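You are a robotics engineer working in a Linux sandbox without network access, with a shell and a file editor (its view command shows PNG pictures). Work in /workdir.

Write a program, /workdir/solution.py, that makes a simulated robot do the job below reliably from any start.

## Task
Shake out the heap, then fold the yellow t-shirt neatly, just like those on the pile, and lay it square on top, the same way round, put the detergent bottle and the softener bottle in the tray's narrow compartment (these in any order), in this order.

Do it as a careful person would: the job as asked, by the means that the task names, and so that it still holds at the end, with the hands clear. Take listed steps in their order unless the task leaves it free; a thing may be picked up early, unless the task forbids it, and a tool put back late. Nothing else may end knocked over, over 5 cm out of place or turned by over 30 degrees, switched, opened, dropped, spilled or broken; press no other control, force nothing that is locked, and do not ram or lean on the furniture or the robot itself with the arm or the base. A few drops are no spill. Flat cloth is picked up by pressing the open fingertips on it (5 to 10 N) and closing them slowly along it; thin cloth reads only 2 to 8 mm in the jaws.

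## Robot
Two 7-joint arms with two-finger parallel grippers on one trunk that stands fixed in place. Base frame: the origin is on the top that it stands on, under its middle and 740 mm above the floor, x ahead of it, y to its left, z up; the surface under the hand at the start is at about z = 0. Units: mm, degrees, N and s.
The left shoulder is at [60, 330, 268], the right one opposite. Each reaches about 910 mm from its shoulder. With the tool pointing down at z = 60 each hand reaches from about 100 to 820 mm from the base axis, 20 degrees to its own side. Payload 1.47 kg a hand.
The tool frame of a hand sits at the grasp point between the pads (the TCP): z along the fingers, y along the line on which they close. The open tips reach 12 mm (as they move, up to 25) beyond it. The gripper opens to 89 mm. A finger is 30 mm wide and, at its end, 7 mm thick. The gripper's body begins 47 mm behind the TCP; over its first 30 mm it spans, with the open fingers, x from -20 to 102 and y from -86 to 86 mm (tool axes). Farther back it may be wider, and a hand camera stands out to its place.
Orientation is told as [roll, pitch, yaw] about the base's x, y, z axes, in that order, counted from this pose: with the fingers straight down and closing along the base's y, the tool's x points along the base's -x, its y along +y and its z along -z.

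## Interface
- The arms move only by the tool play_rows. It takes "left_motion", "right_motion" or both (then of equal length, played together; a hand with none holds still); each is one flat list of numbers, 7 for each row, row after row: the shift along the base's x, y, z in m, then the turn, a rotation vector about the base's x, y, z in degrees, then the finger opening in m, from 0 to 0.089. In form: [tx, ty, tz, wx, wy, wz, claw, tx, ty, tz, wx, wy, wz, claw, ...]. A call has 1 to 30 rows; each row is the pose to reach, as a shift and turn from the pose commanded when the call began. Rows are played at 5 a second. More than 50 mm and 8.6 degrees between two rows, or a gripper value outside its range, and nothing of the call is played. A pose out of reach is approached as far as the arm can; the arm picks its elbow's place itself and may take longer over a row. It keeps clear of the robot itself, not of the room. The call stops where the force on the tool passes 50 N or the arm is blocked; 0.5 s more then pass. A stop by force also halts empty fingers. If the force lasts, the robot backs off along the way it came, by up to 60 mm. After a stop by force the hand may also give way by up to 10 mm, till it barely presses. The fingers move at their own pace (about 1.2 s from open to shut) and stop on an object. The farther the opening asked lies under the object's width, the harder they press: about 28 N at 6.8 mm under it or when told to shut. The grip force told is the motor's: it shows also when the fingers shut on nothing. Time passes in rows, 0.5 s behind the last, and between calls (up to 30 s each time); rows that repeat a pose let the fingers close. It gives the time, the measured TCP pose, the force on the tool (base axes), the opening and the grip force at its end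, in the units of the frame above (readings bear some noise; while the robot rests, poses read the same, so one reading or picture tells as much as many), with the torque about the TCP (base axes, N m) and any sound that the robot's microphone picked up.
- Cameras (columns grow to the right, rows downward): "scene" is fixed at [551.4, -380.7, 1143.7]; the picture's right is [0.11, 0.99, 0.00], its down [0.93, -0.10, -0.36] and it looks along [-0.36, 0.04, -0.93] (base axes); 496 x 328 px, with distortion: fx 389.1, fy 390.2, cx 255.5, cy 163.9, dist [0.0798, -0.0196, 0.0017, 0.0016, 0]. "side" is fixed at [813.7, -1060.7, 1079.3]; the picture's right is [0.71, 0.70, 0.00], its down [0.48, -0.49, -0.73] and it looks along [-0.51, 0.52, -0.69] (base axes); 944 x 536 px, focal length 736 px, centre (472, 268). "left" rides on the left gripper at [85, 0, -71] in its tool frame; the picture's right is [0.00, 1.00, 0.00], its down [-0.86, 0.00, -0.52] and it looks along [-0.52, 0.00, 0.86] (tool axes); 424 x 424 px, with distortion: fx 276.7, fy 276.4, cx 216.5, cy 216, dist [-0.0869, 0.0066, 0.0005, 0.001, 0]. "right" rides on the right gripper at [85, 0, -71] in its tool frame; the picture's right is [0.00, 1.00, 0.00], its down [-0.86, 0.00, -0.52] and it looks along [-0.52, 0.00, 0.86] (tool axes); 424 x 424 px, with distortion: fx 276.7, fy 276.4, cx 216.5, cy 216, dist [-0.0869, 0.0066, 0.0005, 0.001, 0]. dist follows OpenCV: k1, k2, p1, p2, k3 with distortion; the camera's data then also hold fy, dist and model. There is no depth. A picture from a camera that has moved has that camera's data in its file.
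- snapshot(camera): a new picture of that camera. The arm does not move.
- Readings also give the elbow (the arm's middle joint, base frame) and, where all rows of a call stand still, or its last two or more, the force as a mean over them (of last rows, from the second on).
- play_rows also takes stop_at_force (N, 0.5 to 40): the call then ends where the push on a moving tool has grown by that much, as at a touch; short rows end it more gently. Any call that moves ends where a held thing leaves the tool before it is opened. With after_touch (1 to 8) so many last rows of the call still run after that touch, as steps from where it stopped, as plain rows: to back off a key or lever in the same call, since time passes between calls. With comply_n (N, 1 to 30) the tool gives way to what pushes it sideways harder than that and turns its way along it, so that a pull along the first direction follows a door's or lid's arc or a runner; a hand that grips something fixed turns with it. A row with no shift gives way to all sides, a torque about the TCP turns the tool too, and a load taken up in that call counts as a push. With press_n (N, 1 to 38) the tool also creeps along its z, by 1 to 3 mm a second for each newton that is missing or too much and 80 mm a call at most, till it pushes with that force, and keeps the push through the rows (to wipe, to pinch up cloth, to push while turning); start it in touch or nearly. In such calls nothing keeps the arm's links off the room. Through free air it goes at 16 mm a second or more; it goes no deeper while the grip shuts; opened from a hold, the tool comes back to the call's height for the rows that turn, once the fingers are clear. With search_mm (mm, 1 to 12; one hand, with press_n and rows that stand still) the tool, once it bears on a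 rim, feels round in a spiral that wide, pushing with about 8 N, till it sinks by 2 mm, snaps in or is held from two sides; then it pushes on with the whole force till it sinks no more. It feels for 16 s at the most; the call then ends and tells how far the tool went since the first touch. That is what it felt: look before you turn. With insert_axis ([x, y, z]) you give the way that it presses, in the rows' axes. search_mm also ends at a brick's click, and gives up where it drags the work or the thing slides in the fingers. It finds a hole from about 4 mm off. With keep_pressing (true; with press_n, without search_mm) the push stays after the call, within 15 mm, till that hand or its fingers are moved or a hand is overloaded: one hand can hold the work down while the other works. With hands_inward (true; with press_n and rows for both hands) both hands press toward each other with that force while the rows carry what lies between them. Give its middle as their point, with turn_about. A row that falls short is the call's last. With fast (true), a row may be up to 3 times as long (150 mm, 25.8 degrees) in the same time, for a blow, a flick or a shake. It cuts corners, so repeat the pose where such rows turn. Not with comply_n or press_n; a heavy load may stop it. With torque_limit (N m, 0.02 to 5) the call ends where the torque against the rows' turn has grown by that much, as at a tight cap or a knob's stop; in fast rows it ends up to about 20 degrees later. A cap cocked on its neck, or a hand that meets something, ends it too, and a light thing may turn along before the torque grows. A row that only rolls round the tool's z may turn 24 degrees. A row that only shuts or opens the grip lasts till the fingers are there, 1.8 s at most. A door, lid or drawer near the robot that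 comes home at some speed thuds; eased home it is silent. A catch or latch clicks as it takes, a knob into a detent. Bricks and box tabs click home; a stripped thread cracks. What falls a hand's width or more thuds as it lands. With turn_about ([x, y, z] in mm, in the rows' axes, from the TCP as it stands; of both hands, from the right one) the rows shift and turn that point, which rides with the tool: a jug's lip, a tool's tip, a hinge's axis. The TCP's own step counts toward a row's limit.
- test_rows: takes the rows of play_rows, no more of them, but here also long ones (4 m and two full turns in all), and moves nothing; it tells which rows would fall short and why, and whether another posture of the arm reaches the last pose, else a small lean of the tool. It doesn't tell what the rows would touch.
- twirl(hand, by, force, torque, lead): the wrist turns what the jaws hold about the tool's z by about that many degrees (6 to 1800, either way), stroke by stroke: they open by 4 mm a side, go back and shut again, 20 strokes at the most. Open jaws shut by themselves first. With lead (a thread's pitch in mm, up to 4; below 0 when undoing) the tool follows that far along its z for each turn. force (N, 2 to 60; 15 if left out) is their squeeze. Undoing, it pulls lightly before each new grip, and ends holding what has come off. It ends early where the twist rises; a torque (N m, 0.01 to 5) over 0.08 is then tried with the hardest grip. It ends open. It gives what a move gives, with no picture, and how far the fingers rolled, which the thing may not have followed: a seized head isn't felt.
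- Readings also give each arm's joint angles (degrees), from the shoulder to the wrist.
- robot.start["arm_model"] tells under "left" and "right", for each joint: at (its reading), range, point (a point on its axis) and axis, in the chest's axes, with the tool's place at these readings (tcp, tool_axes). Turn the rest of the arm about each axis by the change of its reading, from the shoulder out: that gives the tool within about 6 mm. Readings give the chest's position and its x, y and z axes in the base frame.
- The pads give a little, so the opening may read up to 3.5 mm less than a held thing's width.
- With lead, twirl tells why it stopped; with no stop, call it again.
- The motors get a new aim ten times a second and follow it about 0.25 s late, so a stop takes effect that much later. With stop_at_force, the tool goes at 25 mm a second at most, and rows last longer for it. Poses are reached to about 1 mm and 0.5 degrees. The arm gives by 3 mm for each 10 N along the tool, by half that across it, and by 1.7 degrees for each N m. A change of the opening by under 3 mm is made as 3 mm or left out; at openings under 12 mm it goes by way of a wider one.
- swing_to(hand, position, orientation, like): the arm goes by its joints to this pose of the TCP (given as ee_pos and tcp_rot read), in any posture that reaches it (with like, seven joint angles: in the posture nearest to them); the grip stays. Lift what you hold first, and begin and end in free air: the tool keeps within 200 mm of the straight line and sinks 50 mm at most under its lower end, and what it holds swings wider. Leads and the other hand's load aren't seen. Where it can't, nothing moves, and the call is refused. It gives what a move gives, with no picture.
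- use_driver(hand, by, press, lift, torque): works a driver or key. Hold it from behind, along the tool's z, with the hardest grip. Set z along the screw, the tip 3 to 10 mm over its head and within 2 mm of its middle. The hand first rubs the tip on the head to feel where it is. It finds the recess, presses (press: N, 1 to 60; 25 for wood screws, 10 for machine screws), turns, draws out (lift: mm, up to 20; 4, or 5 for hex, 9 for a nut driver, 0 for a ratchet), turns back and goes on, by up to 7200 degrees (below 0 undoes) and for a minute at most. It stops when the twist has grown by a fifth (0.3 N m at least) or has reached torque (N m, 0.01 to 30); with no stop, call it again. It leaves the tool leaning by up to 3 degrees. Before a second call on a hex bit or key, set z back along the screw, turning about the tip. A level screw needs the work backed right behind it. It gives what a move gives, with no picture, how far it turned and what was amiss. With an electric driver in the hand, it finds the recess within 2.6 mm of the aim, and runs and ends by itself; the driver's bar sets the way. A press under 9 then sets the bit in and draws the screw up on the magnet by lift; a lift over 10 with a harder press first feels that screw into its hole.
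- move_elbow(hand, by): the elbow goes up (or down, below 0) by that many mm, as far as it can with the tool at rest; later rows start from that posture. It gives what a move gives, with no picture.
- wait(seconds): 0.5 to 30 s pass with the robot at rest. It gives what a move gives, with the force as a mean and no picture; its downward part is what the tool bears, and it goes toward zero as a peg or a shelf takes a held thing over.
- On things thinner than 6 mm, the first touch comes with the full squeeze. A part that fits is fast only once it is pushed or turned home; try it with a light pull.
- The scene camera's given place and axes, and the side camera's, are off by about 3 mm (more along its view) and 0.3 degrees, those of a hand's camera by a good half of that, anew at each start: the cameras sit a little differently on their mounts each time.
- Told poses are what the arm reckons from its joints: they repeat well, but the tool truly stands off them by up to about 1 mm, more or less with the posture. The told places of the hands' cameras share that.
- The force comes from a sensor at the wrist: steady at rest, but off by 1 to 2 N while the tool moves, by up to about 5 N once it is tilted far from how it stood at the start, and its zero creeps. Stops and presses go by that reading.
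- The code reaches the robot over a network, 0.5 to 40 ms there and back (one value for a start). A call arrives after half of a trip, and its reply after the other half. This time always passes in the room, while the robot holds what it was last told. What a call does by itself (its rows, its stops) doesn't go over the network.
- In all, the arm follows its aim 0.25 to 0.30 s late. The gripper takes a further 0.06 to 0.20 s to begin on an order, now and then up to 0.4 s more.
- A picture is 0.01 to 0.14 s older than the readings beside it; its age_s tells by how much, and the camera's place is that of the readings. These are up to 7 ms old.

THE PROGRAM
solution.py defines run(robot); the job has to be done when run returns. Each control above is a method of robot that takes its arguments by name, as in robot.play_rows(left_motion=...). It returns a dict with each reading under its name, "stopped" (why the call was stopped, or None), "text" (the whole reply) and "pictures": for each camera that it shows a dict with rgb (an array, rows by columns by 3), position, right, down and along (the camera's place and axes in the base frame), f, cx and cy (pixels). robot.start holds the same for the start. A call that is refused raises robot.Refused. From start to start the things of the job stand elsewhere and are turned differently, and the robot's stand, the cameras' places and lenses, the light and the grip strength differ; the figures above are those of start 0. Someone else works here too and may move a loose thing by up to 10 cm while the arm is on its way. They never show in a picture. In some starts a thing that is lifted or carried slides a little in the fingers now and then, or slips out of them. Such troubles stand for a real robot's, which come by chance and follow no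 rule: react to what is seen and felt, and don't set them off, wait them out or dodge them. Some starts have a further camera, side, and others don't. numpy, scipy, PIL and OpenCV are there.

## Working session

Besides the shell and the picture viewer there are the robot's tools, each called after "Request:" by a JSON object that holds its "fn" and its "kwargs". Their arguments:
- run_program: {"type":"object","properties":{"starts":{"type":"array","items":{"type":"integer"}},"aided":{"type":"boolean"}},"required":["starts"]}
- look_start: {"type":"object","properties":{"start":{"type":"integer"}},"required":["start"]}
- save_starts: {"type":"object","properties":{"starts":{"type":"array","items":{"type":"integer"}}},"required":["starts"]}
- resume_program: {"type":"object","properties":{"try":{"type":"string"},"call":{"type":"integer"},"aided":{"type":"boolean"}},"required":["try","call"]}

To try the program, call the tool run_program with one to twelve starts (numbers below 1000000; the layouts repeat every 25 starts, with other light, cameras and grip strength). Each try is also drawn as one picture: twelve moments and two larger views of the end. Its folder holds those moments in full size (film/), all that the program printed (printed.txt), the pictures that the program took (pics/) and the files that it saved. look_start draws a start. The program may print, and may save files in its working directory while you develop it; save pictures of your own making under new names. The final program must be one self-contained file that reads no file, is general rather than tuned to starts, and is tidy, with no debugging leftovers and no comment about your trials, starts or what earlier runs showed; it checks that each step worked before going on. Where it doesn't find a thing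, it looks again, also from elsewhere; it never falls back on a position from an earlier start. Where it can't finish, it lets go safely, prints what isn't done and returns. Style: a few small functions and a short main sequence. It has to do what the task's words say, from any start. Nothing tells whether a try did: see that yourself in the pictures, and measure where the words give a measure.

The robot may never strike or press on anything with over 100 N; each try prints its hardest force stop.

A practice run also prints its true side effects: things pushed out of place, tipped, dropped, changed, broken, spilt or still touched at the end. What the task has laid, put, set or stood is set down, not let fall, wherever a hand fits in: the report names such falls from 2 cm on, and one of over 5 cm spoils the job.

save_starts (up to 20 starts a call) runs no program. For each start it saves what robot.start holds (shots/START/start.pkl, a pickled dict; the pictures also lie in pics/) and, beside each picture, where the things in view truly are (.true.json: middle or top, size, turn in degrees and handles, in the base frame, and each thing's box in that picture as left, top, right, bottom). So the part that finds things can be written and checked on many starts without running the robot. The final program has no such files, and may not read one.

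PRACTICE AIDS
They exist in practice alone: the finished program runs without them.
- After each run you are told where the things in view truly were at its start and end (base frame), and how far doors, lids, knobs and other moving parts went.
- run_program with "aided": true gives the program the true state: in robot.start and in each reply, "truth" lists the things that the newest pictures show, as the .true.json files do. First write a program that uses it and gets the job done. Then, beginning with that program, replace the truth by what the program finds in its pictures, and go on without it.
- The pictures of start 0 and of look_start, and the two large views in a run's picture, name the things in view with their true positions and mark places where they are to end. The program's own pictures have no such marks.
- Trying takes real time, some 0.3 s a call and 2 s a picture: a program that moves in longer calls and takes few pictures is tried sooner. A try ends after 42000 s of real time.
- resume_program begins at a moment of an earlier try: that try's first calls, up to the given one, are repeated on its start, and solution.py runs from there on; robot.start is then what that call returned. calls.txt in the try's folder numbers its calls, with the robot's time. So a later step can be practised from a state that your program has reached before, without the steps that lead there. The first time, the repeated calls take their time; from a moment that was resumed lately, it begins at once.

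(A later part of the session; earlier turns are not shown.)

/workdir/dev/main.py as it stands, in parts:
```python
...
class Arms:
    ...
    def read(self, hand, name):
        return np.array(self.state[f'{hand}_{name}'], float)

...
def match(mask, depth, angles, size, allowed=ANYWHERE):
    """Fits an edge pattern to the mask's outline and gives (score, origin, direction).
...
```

```bash
cd /workdir; cat dev/dbg.py; echo ------; cat dev/mishaps.py; echo ------; cat dev/topple.py; echo -----; cat dev/only_bottles.py; echo ----; cat dev/fake3.py; ls runs | tail -40; cat dev/ly3.py
```

```text
import pickle, time
np.set_printoptions(precision=1, suppress=True, linewidth=200)
LOG = open('log.txt', 'w'); T0 = time.time(); NCALL = [0]; NAMES = {}; SEEN = {}
def log(*a): print(*[round(float(x), 2) if isinstance(x, (float, np.floating)) else x for x in a], file=LOG, flush=True)
def dbg_reply(arms, rep):
    NCALL[0] += 1
    if rep.get('stopped'): log('STOP', NCALL[0], rep['stopped']); show(arms, 'stop')
    for l in rep['text'].split('\n'):
        if not l.startswith(('left', 'right', 'time', 'chest', 'stops so far', 'hardest press', 'stopped')): log('TEXT', l)
def show(arms, tag=''):
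    log('TIME', tag, arms.state['time'], round(time.time() - T0), 'call', NCALL[0])
    for h in HANDS:
        p = arms.pose(h)
        log('  ', h[0], p[0].round(), round(p[1]), p[2][:2].round(), 'F', arms.read(h, 'ft_force'), 'w', arms.read(h, 'grip_width'), 'q', arms.read(h, 'joint angles').round().astype(int))
def dbg_picture(arms, rep, camera, name):
    NCALL[0] += 1
    for t in rep.get('truth') or []:
        if t['name'] == 'yellow t-shirt':
            log('TRUTH', name, np.array(t['own_corners'] + [t['neck']]).astype(int).tolist(), {k: v for k, v in t.items() if k not in ('name', 'corners', 'own_corners', 'neck', 'box', 'centre')})
        elif 'bottle' in t['name'] or t['name'] == 'brown offer tray':
            c = np.array(t['centre']); old = SEEN.get(t['name'], c); SEEN[t['name']] = c
            if norm(c - old) > 3: log('MOVED', t['name'], old, c, t.get('tilt'), t.get('yaw'))
    if name:
        NAMES[name] = NAMES.get(name, 0) + 1
        name += '' if NAMES[name] == 1 else str(NAMES[name]); log('PIC', name, 'call', NCALL[0])
        pickle.dump((rep['pictures'][camera], rep.get('truth')), open(name + '.pkl', 'wb'))
def side_view(arms, name):
    if 'side' in arms.robot.start['pictures']: arms.picture('side', name)
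_run = run
def run(robot):
    try: _run(robot)
    except Exception:
        import traceback; log(traceback.format_exc()); print(traceback.format_exc()[-600:])
------
import sys
TRAYS = {0: [325, 125], 1: [332, 169], 2: [344, 173], 3: [428, 161], 4: [425, 159], 5: [422, 144], 6: [324, 176], 7: [431, 140], 8: [438, 135], 9: [339, 156], 10: [324, 174], 11: [326, 160], 12: [446, 129], 13: [420, 148], 14: [419, 161], 15: [329, 182], 16: [425, 173], 17: [324, 136], 18: [340, 166], 19: [418, 185], 20: [419, 173], 21: [331, 174], 22: [337, 156], 23: [437, 126], 24: [442, 147]}
MODES = ['check', ('stack', 2, 'right'), ('stack', 2, 'left'), ('stack', 4, 'right'), ('spread', 2, 'left'), ('stack', 4, 'left'),
         'top', ('spread', 2, 'right'), ('stack', 3, 'left'), 'check', ('stack', 3, 'both'), ('stack', 2, 'both')]
M = {'mode': None, 'n': 0}
def choose(arms):
    c = [t['centre'][:2] for t in arms.robot.start['truth'] if t['name'] == 'brown offer tray'][0]
    k = min(TRAYS, key=lambda s: norm(np.subtract(TRAYS[s], c)))
    M['k'] = k; M['mode'] = MODES[k % 12]; log('MODE', k, M['mode']); print('MODE', k, M['mode'])
def lose(arms, hands):
    M['mode'] = None
    arms.move(SLOW, {h: [(None, None, None, 30)] for h in hands}); arms.call('wait', seconds=1)
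    arms.move(SLOW, {h: [(None, None, None, 0)] for h in hands})
    raise Failed('practice: hand opened')
_pm = Pair.move
def pm(self, *a, **k):
    m = M['mode']
    if isinstance(m, tuple) and sys._getframe(1).f_code.co_name == m[0]:
        M['n'] += 1
        if M['n'] == m[1]: lose(self.arms, HANDS if m[2] == 'both' else [m[2]])
    return _pm(self, *a, **k)
Pair.move = pm
_shake = shake
def shake(arms, hands, *a):
    if M['mode'] == 'top': lose(arms, hands)
    return _shake(arms, hands, *a)
_cs = check_stack
def check_stack(arms, pile):
    r = _cs(arms, pile)
    if M['mode'] == 'check': M['mode'] = None; raise Failed('practice: check')
    return r
_tc = take_a_corner
def take_a_corner(arms, side, on_pile):
    if M['mode'] == 'facedown': M['mode'] = None; side = LEFT
    return _tc(arms, side, on_pile)
_play = Arms.play; NP = [0]
def play(self, rows, **o):
    if 'press_n' in o:
        NP[0] += 1
        if NP[0] == 3 and M['k'] % 3 == 0: log('PRACTICE broken before'); raise_after = [{h: r[:1] for h, r in rows.items()}]; _play(self, raise_after[0], **o); self.grip.update(dict.fromkeys(rows, 0)); raise Failed('x')
        if NP[0] == 4 and M['k'] % 3 == 1: log('PRACTICE broken after'); _play(self, rows, **o); raise Failed('x')
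    return _play(self, rows, **o)
Arms.play = play
STEPS = choose, fold_shirt, stow_bottles
SHIRT_ATTEMPTS = 6
------
import zlib
def topple(arms):
    rng = np.random.default_rng(zlib.crc32(arms.robot.start['pictures']['scene']['rgb'].tobytes()))
    feet = locate(look_around(arms), find_standing)
    name = list(BOTTLES)[rng.integers(2)]
    goal = [vec(330, -480), vec(400, -330), vec(330, -180), vec(260, -90), vec(380, -120)][rng.integers(5)]
    log('TOPPLE', name, goal)
    try:
        take_bottle(arms, name, feet.pop(name), feet.values())
        carry(arms, [vec(arms.tip('right')[0], -540), goal])
    except Failed as e:
        log('topple fail', e)
    set_down(arms)
    foot = locate(look_around(arms), find_standing)[name]
    d = toward(rng.uniform(0, 360))
    if foot[0] + 200 * d[0] > 520: d = -d
    make_room(arms, foot)
    yaw = jaws_along('right', foot, leftward(d))
    arms.move(FAST, {'right': [at('right', foot - 50 * d + z * UP, yaw, 0) for z in (200, 95)]})
    arms.move(SLOW, {'right': [at('right', foot + 40 * d + z * UP, yaw, 0) for z in (95, 200)]})
    arms.move(SLOW, {'right': [(None, None, None, OPEN)]})
    log('TOPPLED', heading(d))
STEPS = topple, stow_bottles
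BOTTLE_ATTEMPTS = 9
-----
STEPS = stow_bottles,; BOTTLE_ATTEMPTS = 10
----
"""Kinematics-only stand-in: row limits, reach, elbow, arm-arm clearance."""
import sys, os, pickle, json, numpy as np, cv2
sys.path.insert(0,'/workdir/dev')
import kin, cam
from scipy.spatial.transform import Rotation as Rot
class Refused(Exception): pass
def spheres(h,q,w):
    p,R,P,A=kin.fk(h,q); S=[]
    def seg(a,b,r,tag,n=5):
        for t in np.linspace(0,1,n): S.append((*(a+(b-a)*t),r,tag))
    sh=np.r_[kin.BASE[h],268]; j6=p-247*R[:,2]
    seg(sh*[1,1,0],sh*[1,1,.6],50,0); seg(sh,sh,72,1,1); seg(sh,P[3],55,2,6)
    a5=A[4]*np.sign(A[4]@(j6-P[3])); w5=P[4]+a5*((j6-P[4])@a5)
    seg(P[3],w5-a5*250,55,3,3); seg(w5-a5*250,w5,46,4,7); seg(w5,j6,52,5,3); seg(j6,p-130*R[:,2],42,6,4)
    for y in (-22,22): seg(p+R@[0,y,-130],p+R@[0,y,-85],34,7,2)
    for y in (-1,1): seg(p+R@[0,y*(32+w*.35),-65],p+R@[0,y*(w/2+2),12],16,8,4)
    seg(p+R@[92,0,-83],p+R@[50,0,-100],27,9,3)
    return np.array(S)
class Fake:
    Refused=Refused
    def __init__(s,k):
        s.start=cam.start(k); s.start['truth']=list(cam.things(k).values()); s.t=0; s.n=0
        s.q={h:np.array(s.start[h+'_joint angles']) for h in ('left','right')}
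        s.w={h:89. for h in s.q}; s.pose={h:kin.fk(h,s.q[h])[:2] for h in s.q}
    def read(s):
        d={'time':round(s.t,1),'stopped':None,'text':'time','pictures':{}}
        for h in s.q:
            p,R=s.pose[h]
            d.update({h+'_ee_pos':p.round(1).tolist(),h+'_tcp_rot':Rot.from_matrix(R@kin.R0.T).as_euler('xyz',degrees=True).round(1).tolist(),h+'_ft_force':[0,(2 if h=='right' else -2),0],h+'_grip_width':(46.5 if s.w[h]==40 else max(s.w[h],5)),h+'_finger_force':0,h+'_joint angles':s.q[h].round(1).tolist()})
        return d
    def snapshot(s,camera):
        s.n+=1; d=s.read(); d['pictures']={camera:s.start['pictures'][camera]}; d['truth']=s.start['truth']; return d
    def swing_to(s,**kw): print('swing',kw); return s.read()
    def wait(s,seconds): s.t+=seconds; return s.read()
    def play_rows(s,left_motion=None,right_motion=None,fast=False,**kw):
        s.n+=1; k=3 if fast else 1; M={h:np.array(m).reshape(-1,7) for h,m in (('left',left_motion),('right',right_motion)) if m is not None}
        P0=dict(s.pose); msg={}; n=len(next(iter(M.values()))); assert n<=30 and all(len(m)==n for m in M.values()); worst=12
        for i in range(n):
            for h,m in M.items():
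                r=m[i]; p=P0[h][0]+r[:3]*1000; R=Rot.from_rotvec(r[3:6],degrees=True).as_matrix()@P0[h][1]; pp,RR=s.pose[h]
                a=np.degrees(Rot.from_matrix(R@RR.T).magnitude())
                if np.linalg.norm(p-pp)>50*k or a>8.6*k: msg[h,'row']=(i,np.linalg.norm(p-pp),a)
                s.q[h],e,ea,P=kin.ik(h,p,R,s.q[h],it=10); s.pose[h]=(p,R); s.w[h]=r[6]*1000
                if e>4 or ea>2: msg[h,'short']=(i,p.round(),round(e),round(ea),s.q[h].round())
                if P[3][0]<-48 and P[3][0]<msg.get((h,'elbow'),(0,0,[0]))[2][0]: msg[h,'elbow']=(i,p.round(),P[3].round(),s.q[h].round())
                if abs(s.q[h][6])>165 or s.q[h][3]>176 or abs(s.q[h][4])>120: msg[h,'limit']=(i,p.round(),s.q[h].round())
            a,b=[spheres(h,s.q[h],s.w[h]) for h in s.q]
            D=np.linalg.norm(a[:,None,:3]-b[None,:,:3],axis=2)-a[:,None,3]-b[None,:,3]; u,v=np.unravel_index(D.argmin(),D.shape)
            if D.min()<worst+13: 
                if 'near' not in msg or D.min()<msg['near'][1]: msg['near']=(i,round(D.min()),'parts',a[u,4],b[v,4],s.pose['left'][0].round(),s.pose['right'][0].round())
        f=sys._getframe(1); tr=[]
        while f and f.f_code.co_name!='run': tr.append(f'{f.f_code.co_name}:{f.f_lineno}'); f=f.f_back
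        for a,b in msg.items(): print('call',s.n,[t for t in tr if t.split(':')[0] not in('play','move','call','play_rows')][:2],a,*b)
        s.t+=n*.2+.5+(4 if 'press_n' in kw else 0)
        return s.read()

if __name__=='__main__':
    os.makedirs('/tmp/f',exist_ok=True); os.chdir('/tmp/f'); np.set_printoptions(suppress=True,linewidth=200)
    g={}; exec(open('/workdir/solution.py').read(),g)
    old=g["Arms"].picture
    def picture(s,c,name=None):
        p=old(s,c,name); R='/workdir/runs/'
        if name=='heap': return cam.L(R+f'00{6 if k<12 else 7}_start{k}/heap.pkl')[0]
        if name=='find': return cam.L(R+f'00{6 if k<12 else 7}_start{k}/heap.pkl')[0]
        if name in('drag','A','B','C','end'): return cam.L(R+f'011_start{(52,59)[k%2]}/{name}.pkl')[0]
        if name=='tray': return cam.L(R+f'010_start{25+k%12}/pile.pkl')[0]
        return p
    g['Arms'].picture=picture; g['SHIRT_ATTEMPTS']=1
    g['find_standing']=lambda p,n,r=0: (1,g['flat'](cam.things(k)[n]['centre']))
    for k in map(int,sys.argv[1:]):
        f=Fake(k); print('start',k); g['run'](f); print('  time',round(f.t),'calls',f.n)
        t=open('log.txt').read()
        if 'Traceback' in t: print(t[t.index('Traceback'):][:2500]); break
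025_start167
025_start168
025_start169
025_start170
026_start300
026_start301
026_start302
026_start303
026_start304
026_start305
026_start306
026_start307
026_start308
026_start309
026_start310
026_start311
027_start325
027_start326
027_start327
027_start328
027_start329
027_start330
027_start331
027_start332
027_start333
027_start334
027_start335
027_start336
028_start350
028_start351
028_start352
028_start353
028_start354
028_start355
028_start356
028_start357
028_start358
028_start359
028_start360
028_start361
from ly import *
import collections
res=collections.defaultdict(list)
fs=sorted(glob.glob('/workdir/runs/02[378]_start*/bottles*.pkl')+glob.glob('/workdir/runs/02[378]_start*/over*.pkl'))
fs=[f for f in fs if '360/' not in f]
rng=np.random.default_rng(0)
for f in [f for f in fs if 'over' in f or rng.random()<0.4]:
    p,tr=pickle.load(open(f,'rb'))
    for th in tr or []:
        if th['name'] not in g['BOTTLES']: continue
        lying=th['centre'][2]<40; c=np.array(th['centre'])*[1,1,0]
        if lying: s,m=g['find_standing'](p,th['name'],g['TABLE']); res['false standing '+th['name']].append((round(float(s),2),f[18:]))
        else:
            s,m,a=g['find_lying'](p,th['name'],g['TABLE'])
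            res['false lying %s %s %s'%(th['name'],'over' if 'over' in f else 'oblique','self' if np.linalg.norm(m-c)<130 else 'other')].append((round(float(s),2),f[18:],m[:2].round().tolist()))
for k,v in sorted(res.items()):
    v.sort(reverse=True); print(k,len(v),'p50 %.2f'%v[len(v)//2][0],v[:4])
```

```bash
cd /workdir/dev; cat > tw.py <<'E'
import re,glob,sys,collections,numpy as np
res=collections.defaultdict(list)
for f in sorted(glob.glob('/workdir/runs/%s_start*/log.txt'%sys.argv[1])):
    L=open(f).read().split('\n'); n=collections.Counter(); failed=0
    for i,l in enumerate(L):
        if l.startswith('FAILED'): failed+=1
        if l.startswith('TIME'):
            tag=re.match(r'TIME (.*?) [\d.]+ \d+ call',l).group(1); n[tag]+=1
            for k in (1,2):
                q=list(map(int,L[i+k].split('q [')[1].rstrip(']').split()))
                res[(tag, n[tag] if not failed else 'after', 'lr'[k-1])].append(q)
for k,v in res.items():
    v=np.array(v); print(k,len(v),'q1',v[:,0].min(),v[:,0].max(),'q2',v[:,1].min(),v[:,1].max(),'q3',v[:,2].min(),int(np.median(v[:,2])),v[:,2].max(),'q5',v[:,4].min(),v[:,4].max())
E
python3 tw.py '02[578]'; ls ../runs/026_start300; tail -5 ../runs/026_start300/calls.txt
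```

```text
('pinched', 1, 'l') 36 q1 0 29 q2 -29 -26 q3 -20 10 23 q5 -9 4
('pinched', 1, 'r') 36 q1 -99 -30 q2 -8 17 q3 -45 -14 -2 q5 -9 10
('pinched', 2, 'l') 34 q1 30 54 q2 23 31 q3 0 10 22 q5 -17 1
('pinched', 2, 'r') 34 q1 -48 -19 q2 -6 -5 q3 -16 0 13 q5 -3 2
('failed', 'after', 'l') 122 q1 -19 153 q2 -58 57 q3 -141 -4 44 q5 -47 37
('failed', 'after', 'r') 122 q1 -109 27 q2 -45 48 q3 -61 32 138 q5 -44 45
('pinched', 'after', 'l') 261 q1 -102 175 q2 -73 70 q3 -156 -16 128 q5 -68 66
('pinched', 'after', 'r') 261 q1 -75 68 q2 -46 47 q3 -89 14 119 q5 -37 64
('hem up', 'after', 'l') 32 q1 -57 125 q2 -28 36 q3 -95 -12 103 q5 -8 42
('hem up', 'after', 'r') 32 q1 -58 -5 q2 -31 -26 q3 -7 9 26 q5 0 0
('laid B', 'after', 'l') 32 q1 -118 65 q2 -72 77 q3 -63 -17 128 q5 -19 64
('laid B', 'after', 'r') 32 q1 -43 -3 q2 30 40 q3 -1 19 45 q5 -36 1
('gripped', 'after', 'l') 83 q1 -1 102 q2 -67 -26 q3 -48 -19 18 q5 -47 2
('gripped', 'after', 'r') 83 q1 -72 26 q2 -23 62 q3 -36 0 54 q5 -19 86
('stop', 'after', 'l') 231 q1 -10 158 q2 -68 40 q3 -122 -36 23 q5 -55 46
('stop', 'after', 'r') 231 q1 -109 53 q2 -56 38 q3 -61 24 150 q5 -44 61
('down', 'after', 'l') 57 q1 -10 72 q2 -68 -26 q3 -48 -40 11 q5 -48 -3
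('down', 'after', 'r') 57 q1 -92 53 q2 -56 38 q3 -18 53 150 q5 -35 61
('final', 'after', 'l') 28 q1 8 102 q2 -44 -26 q3 -43 -15 18 q5 -42 2
('final', 'after', 'r') 28 q1 -48 12 q2 -10 -6 q3 -4 14 47 q5 -1 7
('pinched', 3, 'l') 30 q1 34 53 q2 41 56 q3 -2 6 21 q5 -19 1
('pinched', 3, 'r') 30 q1 -64 -26 q2 -15 15 q3 -8 36 47 q5 -24 6
('hem up', 1, 'l') 29 q1 52 69 q2 12 14 q3 7 16 30 q5 -7 -2
('hem up', 1, 'r') 29 q1 -56 -26 q2 -31 -27 q3 7 20 25 q5 0 0
('laid B', 1, 'l') 28 q1 33 42 q2 61 62 q3 -3 3 15 q5 -15 2
('laid B', 1, 'r') 28 q1 -42 -20 q2 32 39 q3 18 33 43 q5 -35 -13
('pinched', 4, 'l') 28 q1 32 51 q2 38 53 q3 -2 7 20 q5 -18 1
('pinched', 4, 'r') 28 q1 -123 -30 q2 -16 22 q3 22 42 120 q5 -28 31
('pinched', 5, 'l') 25 q1 36 62 q2 31 42 q3 2 11 24 q5 -29 -3
('pinched', 5, 'r') 25 q1 -61 13 q2 10 30 q3 8 41 51 q5 -32 -2
('over', 1, 'l') 20 q1 18 48 q2 -28 -25 q3 -4 8 18 q5 -49 -25
('over', 1, 'r') 20 q1 11 31 q2 37 51 q3 28 56 66 q5 -30 26
('unwound', 1, 'l') 12 q1 23 43 q2 -26 -26 q3 -9 -1 6 q5 -13 -5
('unwound', 1, 'r') 12 q1 -1 7 q2 -7 -6 q3 0 2 7 q5 0 0
('stop', 1, 'l') 11 q1 19 37 q2 -28 -4 q3 -24 -13 8 q5 -17 6
('stop', 1, 'r') 11 q1 -51 6 q2 -11 -6 q3 0 32 49 q5 0 9
('stop', 2, 'l') 11 q1 16 38 q2 -18 5 q3 -26 -14 7 q5 -13 3
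('stop', 2, 'r') 11 q1 -51 6 q2 -11 -6 q3 0 32 49 q5 0 9
('stop', 3, 'l') 11 q1 14 40 q2 -7 14 q3 -27 -13 7 q5 -5 6
('stop', 3, 'r') 11 q1 -51 6 q2 -11 -6 q3 0 32 49 q5 0 9
('stop', 4, 'l') 11 q1 13 39 q2 4 23 q3 -26 -11 6 q5 -1 8
('stop', 4, 'r') 11 q1 -51 6 q2 -11 -6 q3 0 32 49 q5 0 9
('stop', 5, 'l') 11 q1 18 42 q2 7 27 q3 -20 -8 10 q5 -3 7
('stop', 5, 'r') 11 q1 -51 6 q2 -11 -6 q3 0 32 49 q5 0 9
('stop', 6, 'l') 11 q1 23 45 q2 10 31 q3 -14 -5 14 q5 -5 5
('stop', 6, 'r') 11 q1 -51 6 q2 -11 -6 q3 0 32 49 q5 0 9
('stop', 7, 'l') 11 q1 24 46 q2 2 22 q3 -11 -3 16 q5 -3 3
('stop', 7, 'r') 11 q1 -51 6 q2 -11 -6 q3 0 32 49 q5 0 9
('stop', 8, 'l') 11 q1 25 46 q2 -8 14 q3 -8 0 20 q5 -2 1
('stop', 8, 'r') 11 q1 -51 6 q2 -11 -6 q3 0 32 49 q5 0 9
('stop', 9, 'l') 11 q1 28 46 q2 -17 8 q3 -3 5 23 q5 -2 7
('stop', 9, 'r') 11 q1 -51 6 q2 -11 -6 q3 0 32 49 q5 0 9
('gripped', 1, 'l') 11 q1 17 38 q2 -27 -26 q3 -5 1 11 q5 -11 -2
('gripped', 1, 'r') 11 q1 -61 -15 q2 8 32 q3 -26 12 24 q5 -14 7
('stop', 10, 'l') 11 q1 0 36 q2 -32 -26 q3 -33 -26 7 q5 -17 -4
('stop', 10, 'r') 11 q1 -71 41 q2 -62 39 q3 -21 111 125 q5 -34 58
('down', 1, 'l') 9 q1 0 21 q2 -32 -28 q3 -33 -27 -20 q5 -17 -9
('down', 1, 'r') 9 q1 -71 41 q2 -62 39 q3 42 111 125 q5 -34 58
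('gripped', 2, 'l') 9 q1 18 37 q2 -27 -26 q3 -4 2 10 q5 -10 -3
('gripped', 2, 'r') 9 q1 -69 -20 q2 -3 22 q3 -22 -9 28 q5 -14 8
('stop', 11, 'l') 9 q1 -1 31 q2 -33 -26 q3 -33 -26 0 q5 -18 -8
('stop', 11, 'r') 9 q1 -86 27 q2 -44 31 q3 44 58 149 q5 -29 49
('down', 2, 'l') 8 q1 -1 21 q2 -33 -27 q3 -33 -26 -19 q5 -18 -8
('down', 2, 'r') 8 q1 -86 27 q2 -40 31 q3 44 55 149 q5 -29 49
('final', 1, 'l') 8 q1 16 37 q2 -27 -26 q3 -4 3 11 q5 -11 -2
('final', 1, 'r') 8 q1 -51 5 q2 -10 -6 q3 2 25 50 q5 0 8
('unwound', 'after', 'l') 26 q1 8 100 q2 -43 -26 q3 -43 -7 18 q5 -41 2
('unwound', 'after', 'r') 26 q1 -4 6 q2 -22 -6 q3 -26 2 7 q5 -3 1
('pinched', 6, 'l') 4 q1 45 57 q2 31 33 q3 7 12 20 q5 -25 -12
('pinched', 6, 'r') 4 q1 -26 -20 q2 27 30 q3 41 44 48 q5 -32 -24
('over', 'after', 'l') 17 q1 16 149 q2 -33 52 q3 -133 -14 18 q5 -58 -13
('over', 'after', 'r') 17 q1 16 31 q2 37 51 q3 26 41 62 q5 -28 26
('upright', 'after', 'l') 3 q1 17 52 q2 -27 -26 q3 -15 -2 11 q5 -17 -3
('upright', 'after', 'r') 3 q1 -30 7 q2 26 27 q3 -20 9 19 q5 39 50
calls.txt
film.png
printed.txt
solution.py
126 235.7 s play_rows
127 236.8 s play_rows
128 236.8 s snapshot
129 239.6 s play_rows
130 239.6 s snapshot
```

```bash
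cd /workdir/dev; cat ly.py; time python3 ly3.py; cat kin.py
```

```text
import sys,glob,pickle,numpy as np,cv2,os
sys.path.insert(0,'/workdir/dev')
from mont import mont
import subprocess
src=open('/workdir/dev/main.py').read()
src=''.join(l.replace('#REL ','') for l in src.splitlines(True) if '# DBG' not in l)
g={}; exec(src,g)
def cases():
    out=[]
    for d in sorted(glob.glob('/workdir/runs/0*')):
        lg=d+'/log.txt'
        if not os.path.exists(lg): continue
        t=open(lg).read()
        if not any(l.startswith('MOVED') and l.split()[-2] in('90','89','91') for l in t.split('\n')): continue
        for f in sorted(glob.glob(d+'/bottles*.pkl')+glob.glob(d+'/over*.pkl')):
            p,tr=pickle.load(open(f,'rb'))
            for th in tr or []:
                if 'bottle' in th['name'] and th['centre'][2]<35: out.append((f,th['name'],np.array(th['centre'],float),th))
    return out
if __name__=='__main__':
    ims=[]; seen=set()
    for f,name,c,th in cases():
        p,_=pickle.load(open(f,'rb'))
        uv=g['project'](p,c[None])[0]
        if not (40<uv[0]<384 and 20<uv[1]<300): continue
        key=(f.split('/')[-2],name,tuple((c//10).tolist()),tuple((np.array(p['position'])//50).tolist()))
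        if key in seen: continue
        seen.add(key)
        reg=np.linalg.norm(g['GRID']-c*[1,1,0],axis=-1)<100
        s,m,a=g['find_lying'](p,name,reg)
        print(f[14:],name[:4],c[:2],'score %.2f err %.0f'%(s,np.linalg.norm(m[:2]-c[:2])),round(g['heading'](a)))
        col=g['bottle_colours'](p,30); body,_,cap=g['BOTTLES'][name]
        i,j=int((c[0]+260)/2),int((c[1]+860)/2); w=np.s_[i-45:i+45,j-45:j+45]
        rgb=g['from_above'](p,30)[w]; rgb=np.clip(rgb*255/np.percentile(rgb,99.5),0,255).astype(np.uint8)[:,:,::-1]
        mk=np.zeros_like(rgb); mk[col[body][w]]=(0,0,255); mk[col[cap][w],1]=255
        im=cv2.resize(np.hstack([rgb,mk]),None,fx=1.7,fy=1.7); cv2.putText(im,'%s %.2f'%(f[18:].replace('start','')[:-4],s),(2,12),0,0.4,(255,255,255),1); ims.append(im)
    mont(ims[:40],5,306)
false lying detergent bottle oblique other 53 p50 0.02 [(0.3, 'start140/bottles12.pkl', [230.0, 200.0]), (0.27, 'start140/bottles21.pkl', [228.0, 204.0]), (0.19, 'start147/bottles21.pkl', [236.0, 173.0]), (0.1, 'start358/bottles6.pkl', [514.0, 22.0])]
false lying detergent bottle oblique self 61 p50 0.13 [(0.6, 'start356/bottles5.pkl', [197.0, 241.0]), (0.56, 'start142/bottles11.pkl', [195.0, 189.0]), (0.42, 'start328/bottles5.pkl', [312.0, 187.0]), (0.39, 'start350/bottles6.pkl', [168.0, 152.0])]
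false lying detergent bottle over other 26 p50 0.06 [(0.37, 'start358/over_side.pkl', [394.0, 14.0]), (0.34, 'start358/over_side2.pkl', [394.0, 14.0]), (0.29, 'start334/over_side.pkl', [512.0, 86.0]), (0.17, 'start140/over.pkl', [218.0, 228.0])]
false lying detergent bottle over self 22 p50 0.19 [(0.4, 'start140/over8.pkl', [306.0, -126.0]), (0.36, 'start351/over_side.pkl', [374.0, -676.0]), (0.28, 'start330/over_side.pkl', [505.0, -649.0]), (0.25, 'start361/over_side.pkl', [397.0, -655.0])]
false lying softener bottle oblique other 46 p50 0.00 [(0.49, 'start355/bottles6.pkl', [146.0, 130.0]), (0.44, 'start354/bottles9.pkl', [146.0, 128.0]), (0.4, 'start354/bottles3.pkl', [148.0, 128.0]), (0.37, 'start330/bottles21.pkl', [146.0, 130.0])]
false lying softener bottle oblique self 74 p50 0.15 [(0.54, 'start326/bottles3.pkl', [260.0, -624.0]), (0.46, 'start333/bottles6.pkl', [379.0, -662.0]), (0.44, 'start146/bottles9.pkl', [311.0, -664.0]), (0.43, 'start352/bottles3.pkl', [300.0, -678.0])]
false lying softener bottle over other 14 p50 0.00 [(0.49, 'start355/over_side2.pkl', [147.0, 124.0]), (0.19, 'start141/over.pkl', [146.0, 154.0]), (0.17, 'start329/over_side.pkl', [149.0, 146.0]), (0.02, 'start330/over.pkl', [306.0, -54.0])]
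false lying softener bottle over self 43 p50 0.11 [(0.49, 'start332/over_side.pkl', [357.0, -638.0]), (0.47, 'start330/over_side.pkl', [358.0, -644.0]), (0.46, 'start358/over_side.pkl', [360.0, -648.0]), (0.45, 'start355/over_side.pkl', [361.0, -637.0])]
false standing detergent bottle 19 p50 0.05 [(0.63, 'start146/bottles9.pkl'), (0.63, 'start146/bottles15.pkl'), (0.54, 'start146/over5.pkl'), (0.12, 'start326/over.pkl')]
false standing softener bottle 4 p50 0.64 [(0.99, 'start147/bottles12.pkl'), (0.95, 'start147/bottles9.pkl'), (0.64, 'start147/over.pkl'), (0.52, 'start356/over.pkl')]
import pickle, numpy as np
from scipy.spatial.transform import Rotation as Rot
_d=pickle.load(open('/workdir/shots/0/start.pkl','rb'))
M=_d['arm_model']; CH=np.array([0,0,268.])
R0=np.diag([-1.,1,-1])
def rpy(r=0,p=0,y=0): return Rot.from_euler('xyz',[r,p,y],degrees=True).as_matrix()@R0
def rod(a,t):
    K=np.array([[0,-a[2],a[1]],[a[2],0,-a[0]],[-a[1],a[0],0]]); return np.eye(3)+np.sin(t)*K+(1-np.cos(t))*K@K
def fk(h,q):
    m=M[h]; R=np.eye(3); t=np.zeros(3); P=[];A=[]
    for i in range(7):
        a=np.array(m['axis'][i]); a/=np.linalg.norm(a); p=np.array(m['point'][i])
        P.append(R@p+t+CH); A.append(R@a)
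        Ri=rod(a,np.radians(q[i]-m['at'][i])); t=t+R@(p-Ri@p); R=R@Ri
    return R@np.array(m['tcp'])+t+CH, R@np.array(m['tool_axes']).T, np.array(P), np.array(A)
def ik(h,p,R,q0,it=60):
    q=np.array(q0,float); lo,hi=np.array(M[h]['range']).T
    for _ in range(it):
        pp,RR,P,A=fk(h,q)
        e=np.r_[(p-pp)/300,Rot.from_matrix(R@RR.T).as_rotvec()]
        J=np.vstack([np.cross(A,pp-P).T/300,A.T])
        Ji=J.T@np.linalg.inv(J@J.T+1e-4*np.eye(6))
        n=np.zeros(7); n[2]=-0.05*np.radians(q[2])
        dq=Ji@e+(np.eye(7)-Ji@J)@n
        dq*=min(1,0.2/np.abs(dq).max())
        q=np.clip(q+np.degrees(dq),lo,hi)
    pp,RR,P,A=fk(h,q)
    return q,np.linalg.norm(pp-p),np.degrees(Rot.from_matrix(R@RR.T).magnitude()),P
BASE={'left':np.array([60,330.]),'right':np.array([60,-330.])}
def solve(h,p,R):
    p=np.array(p,float); w=p-247*R[:,2]; az=np.degrees(np.arctan2(*(w[:2]-BASE[h])[::-1]))
    best=None
    for q7 in (0,120,-120):
        r=ik(h,p,R,[az*(-1 if h=='left' else 1),0,0,90,0,60,q7])
        if best is None or r[1]+r[2]<best[1]+best[2]-0.5: best=r
    return best
def show(h,p,R):
    q,e,a,P=solve(h,p,R); print(h,np.round(p),'q',q.round(),'err',round(e),round(a),'elbow',P[3].round(),'wrist',P[5].round())
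if __name__=='__main__':
    np.set_printoptions(suppress=True,linewidth=200)
    show('right',[350,-300,680],rpy(0,60,180))
    show('right',[380,-200,700],rpy(0,70,200))
    show('right',[380,-200,720],rpy(0,90,200))
    show('right',[350,-250,650],rpy(0,30,200))
    show('right',[350,-250,620],rpy(0,0,200))
    show('left',[350,-100,100],rpy(0,90,120))
    show('left',[300,100,350],rpy(0,100,100))
    show('left',[300,-450,20],rpy(0,35,107))
    show('left',[500,-400,20],rpy(0,45,120))
    show('right',[170,-330,20],rpy(0,-35,180))
    show('right',[200,-200,20],rpy(0,-10,225))
real	2m7.898s
user	2m1.392s
sys	0m7.075s
```

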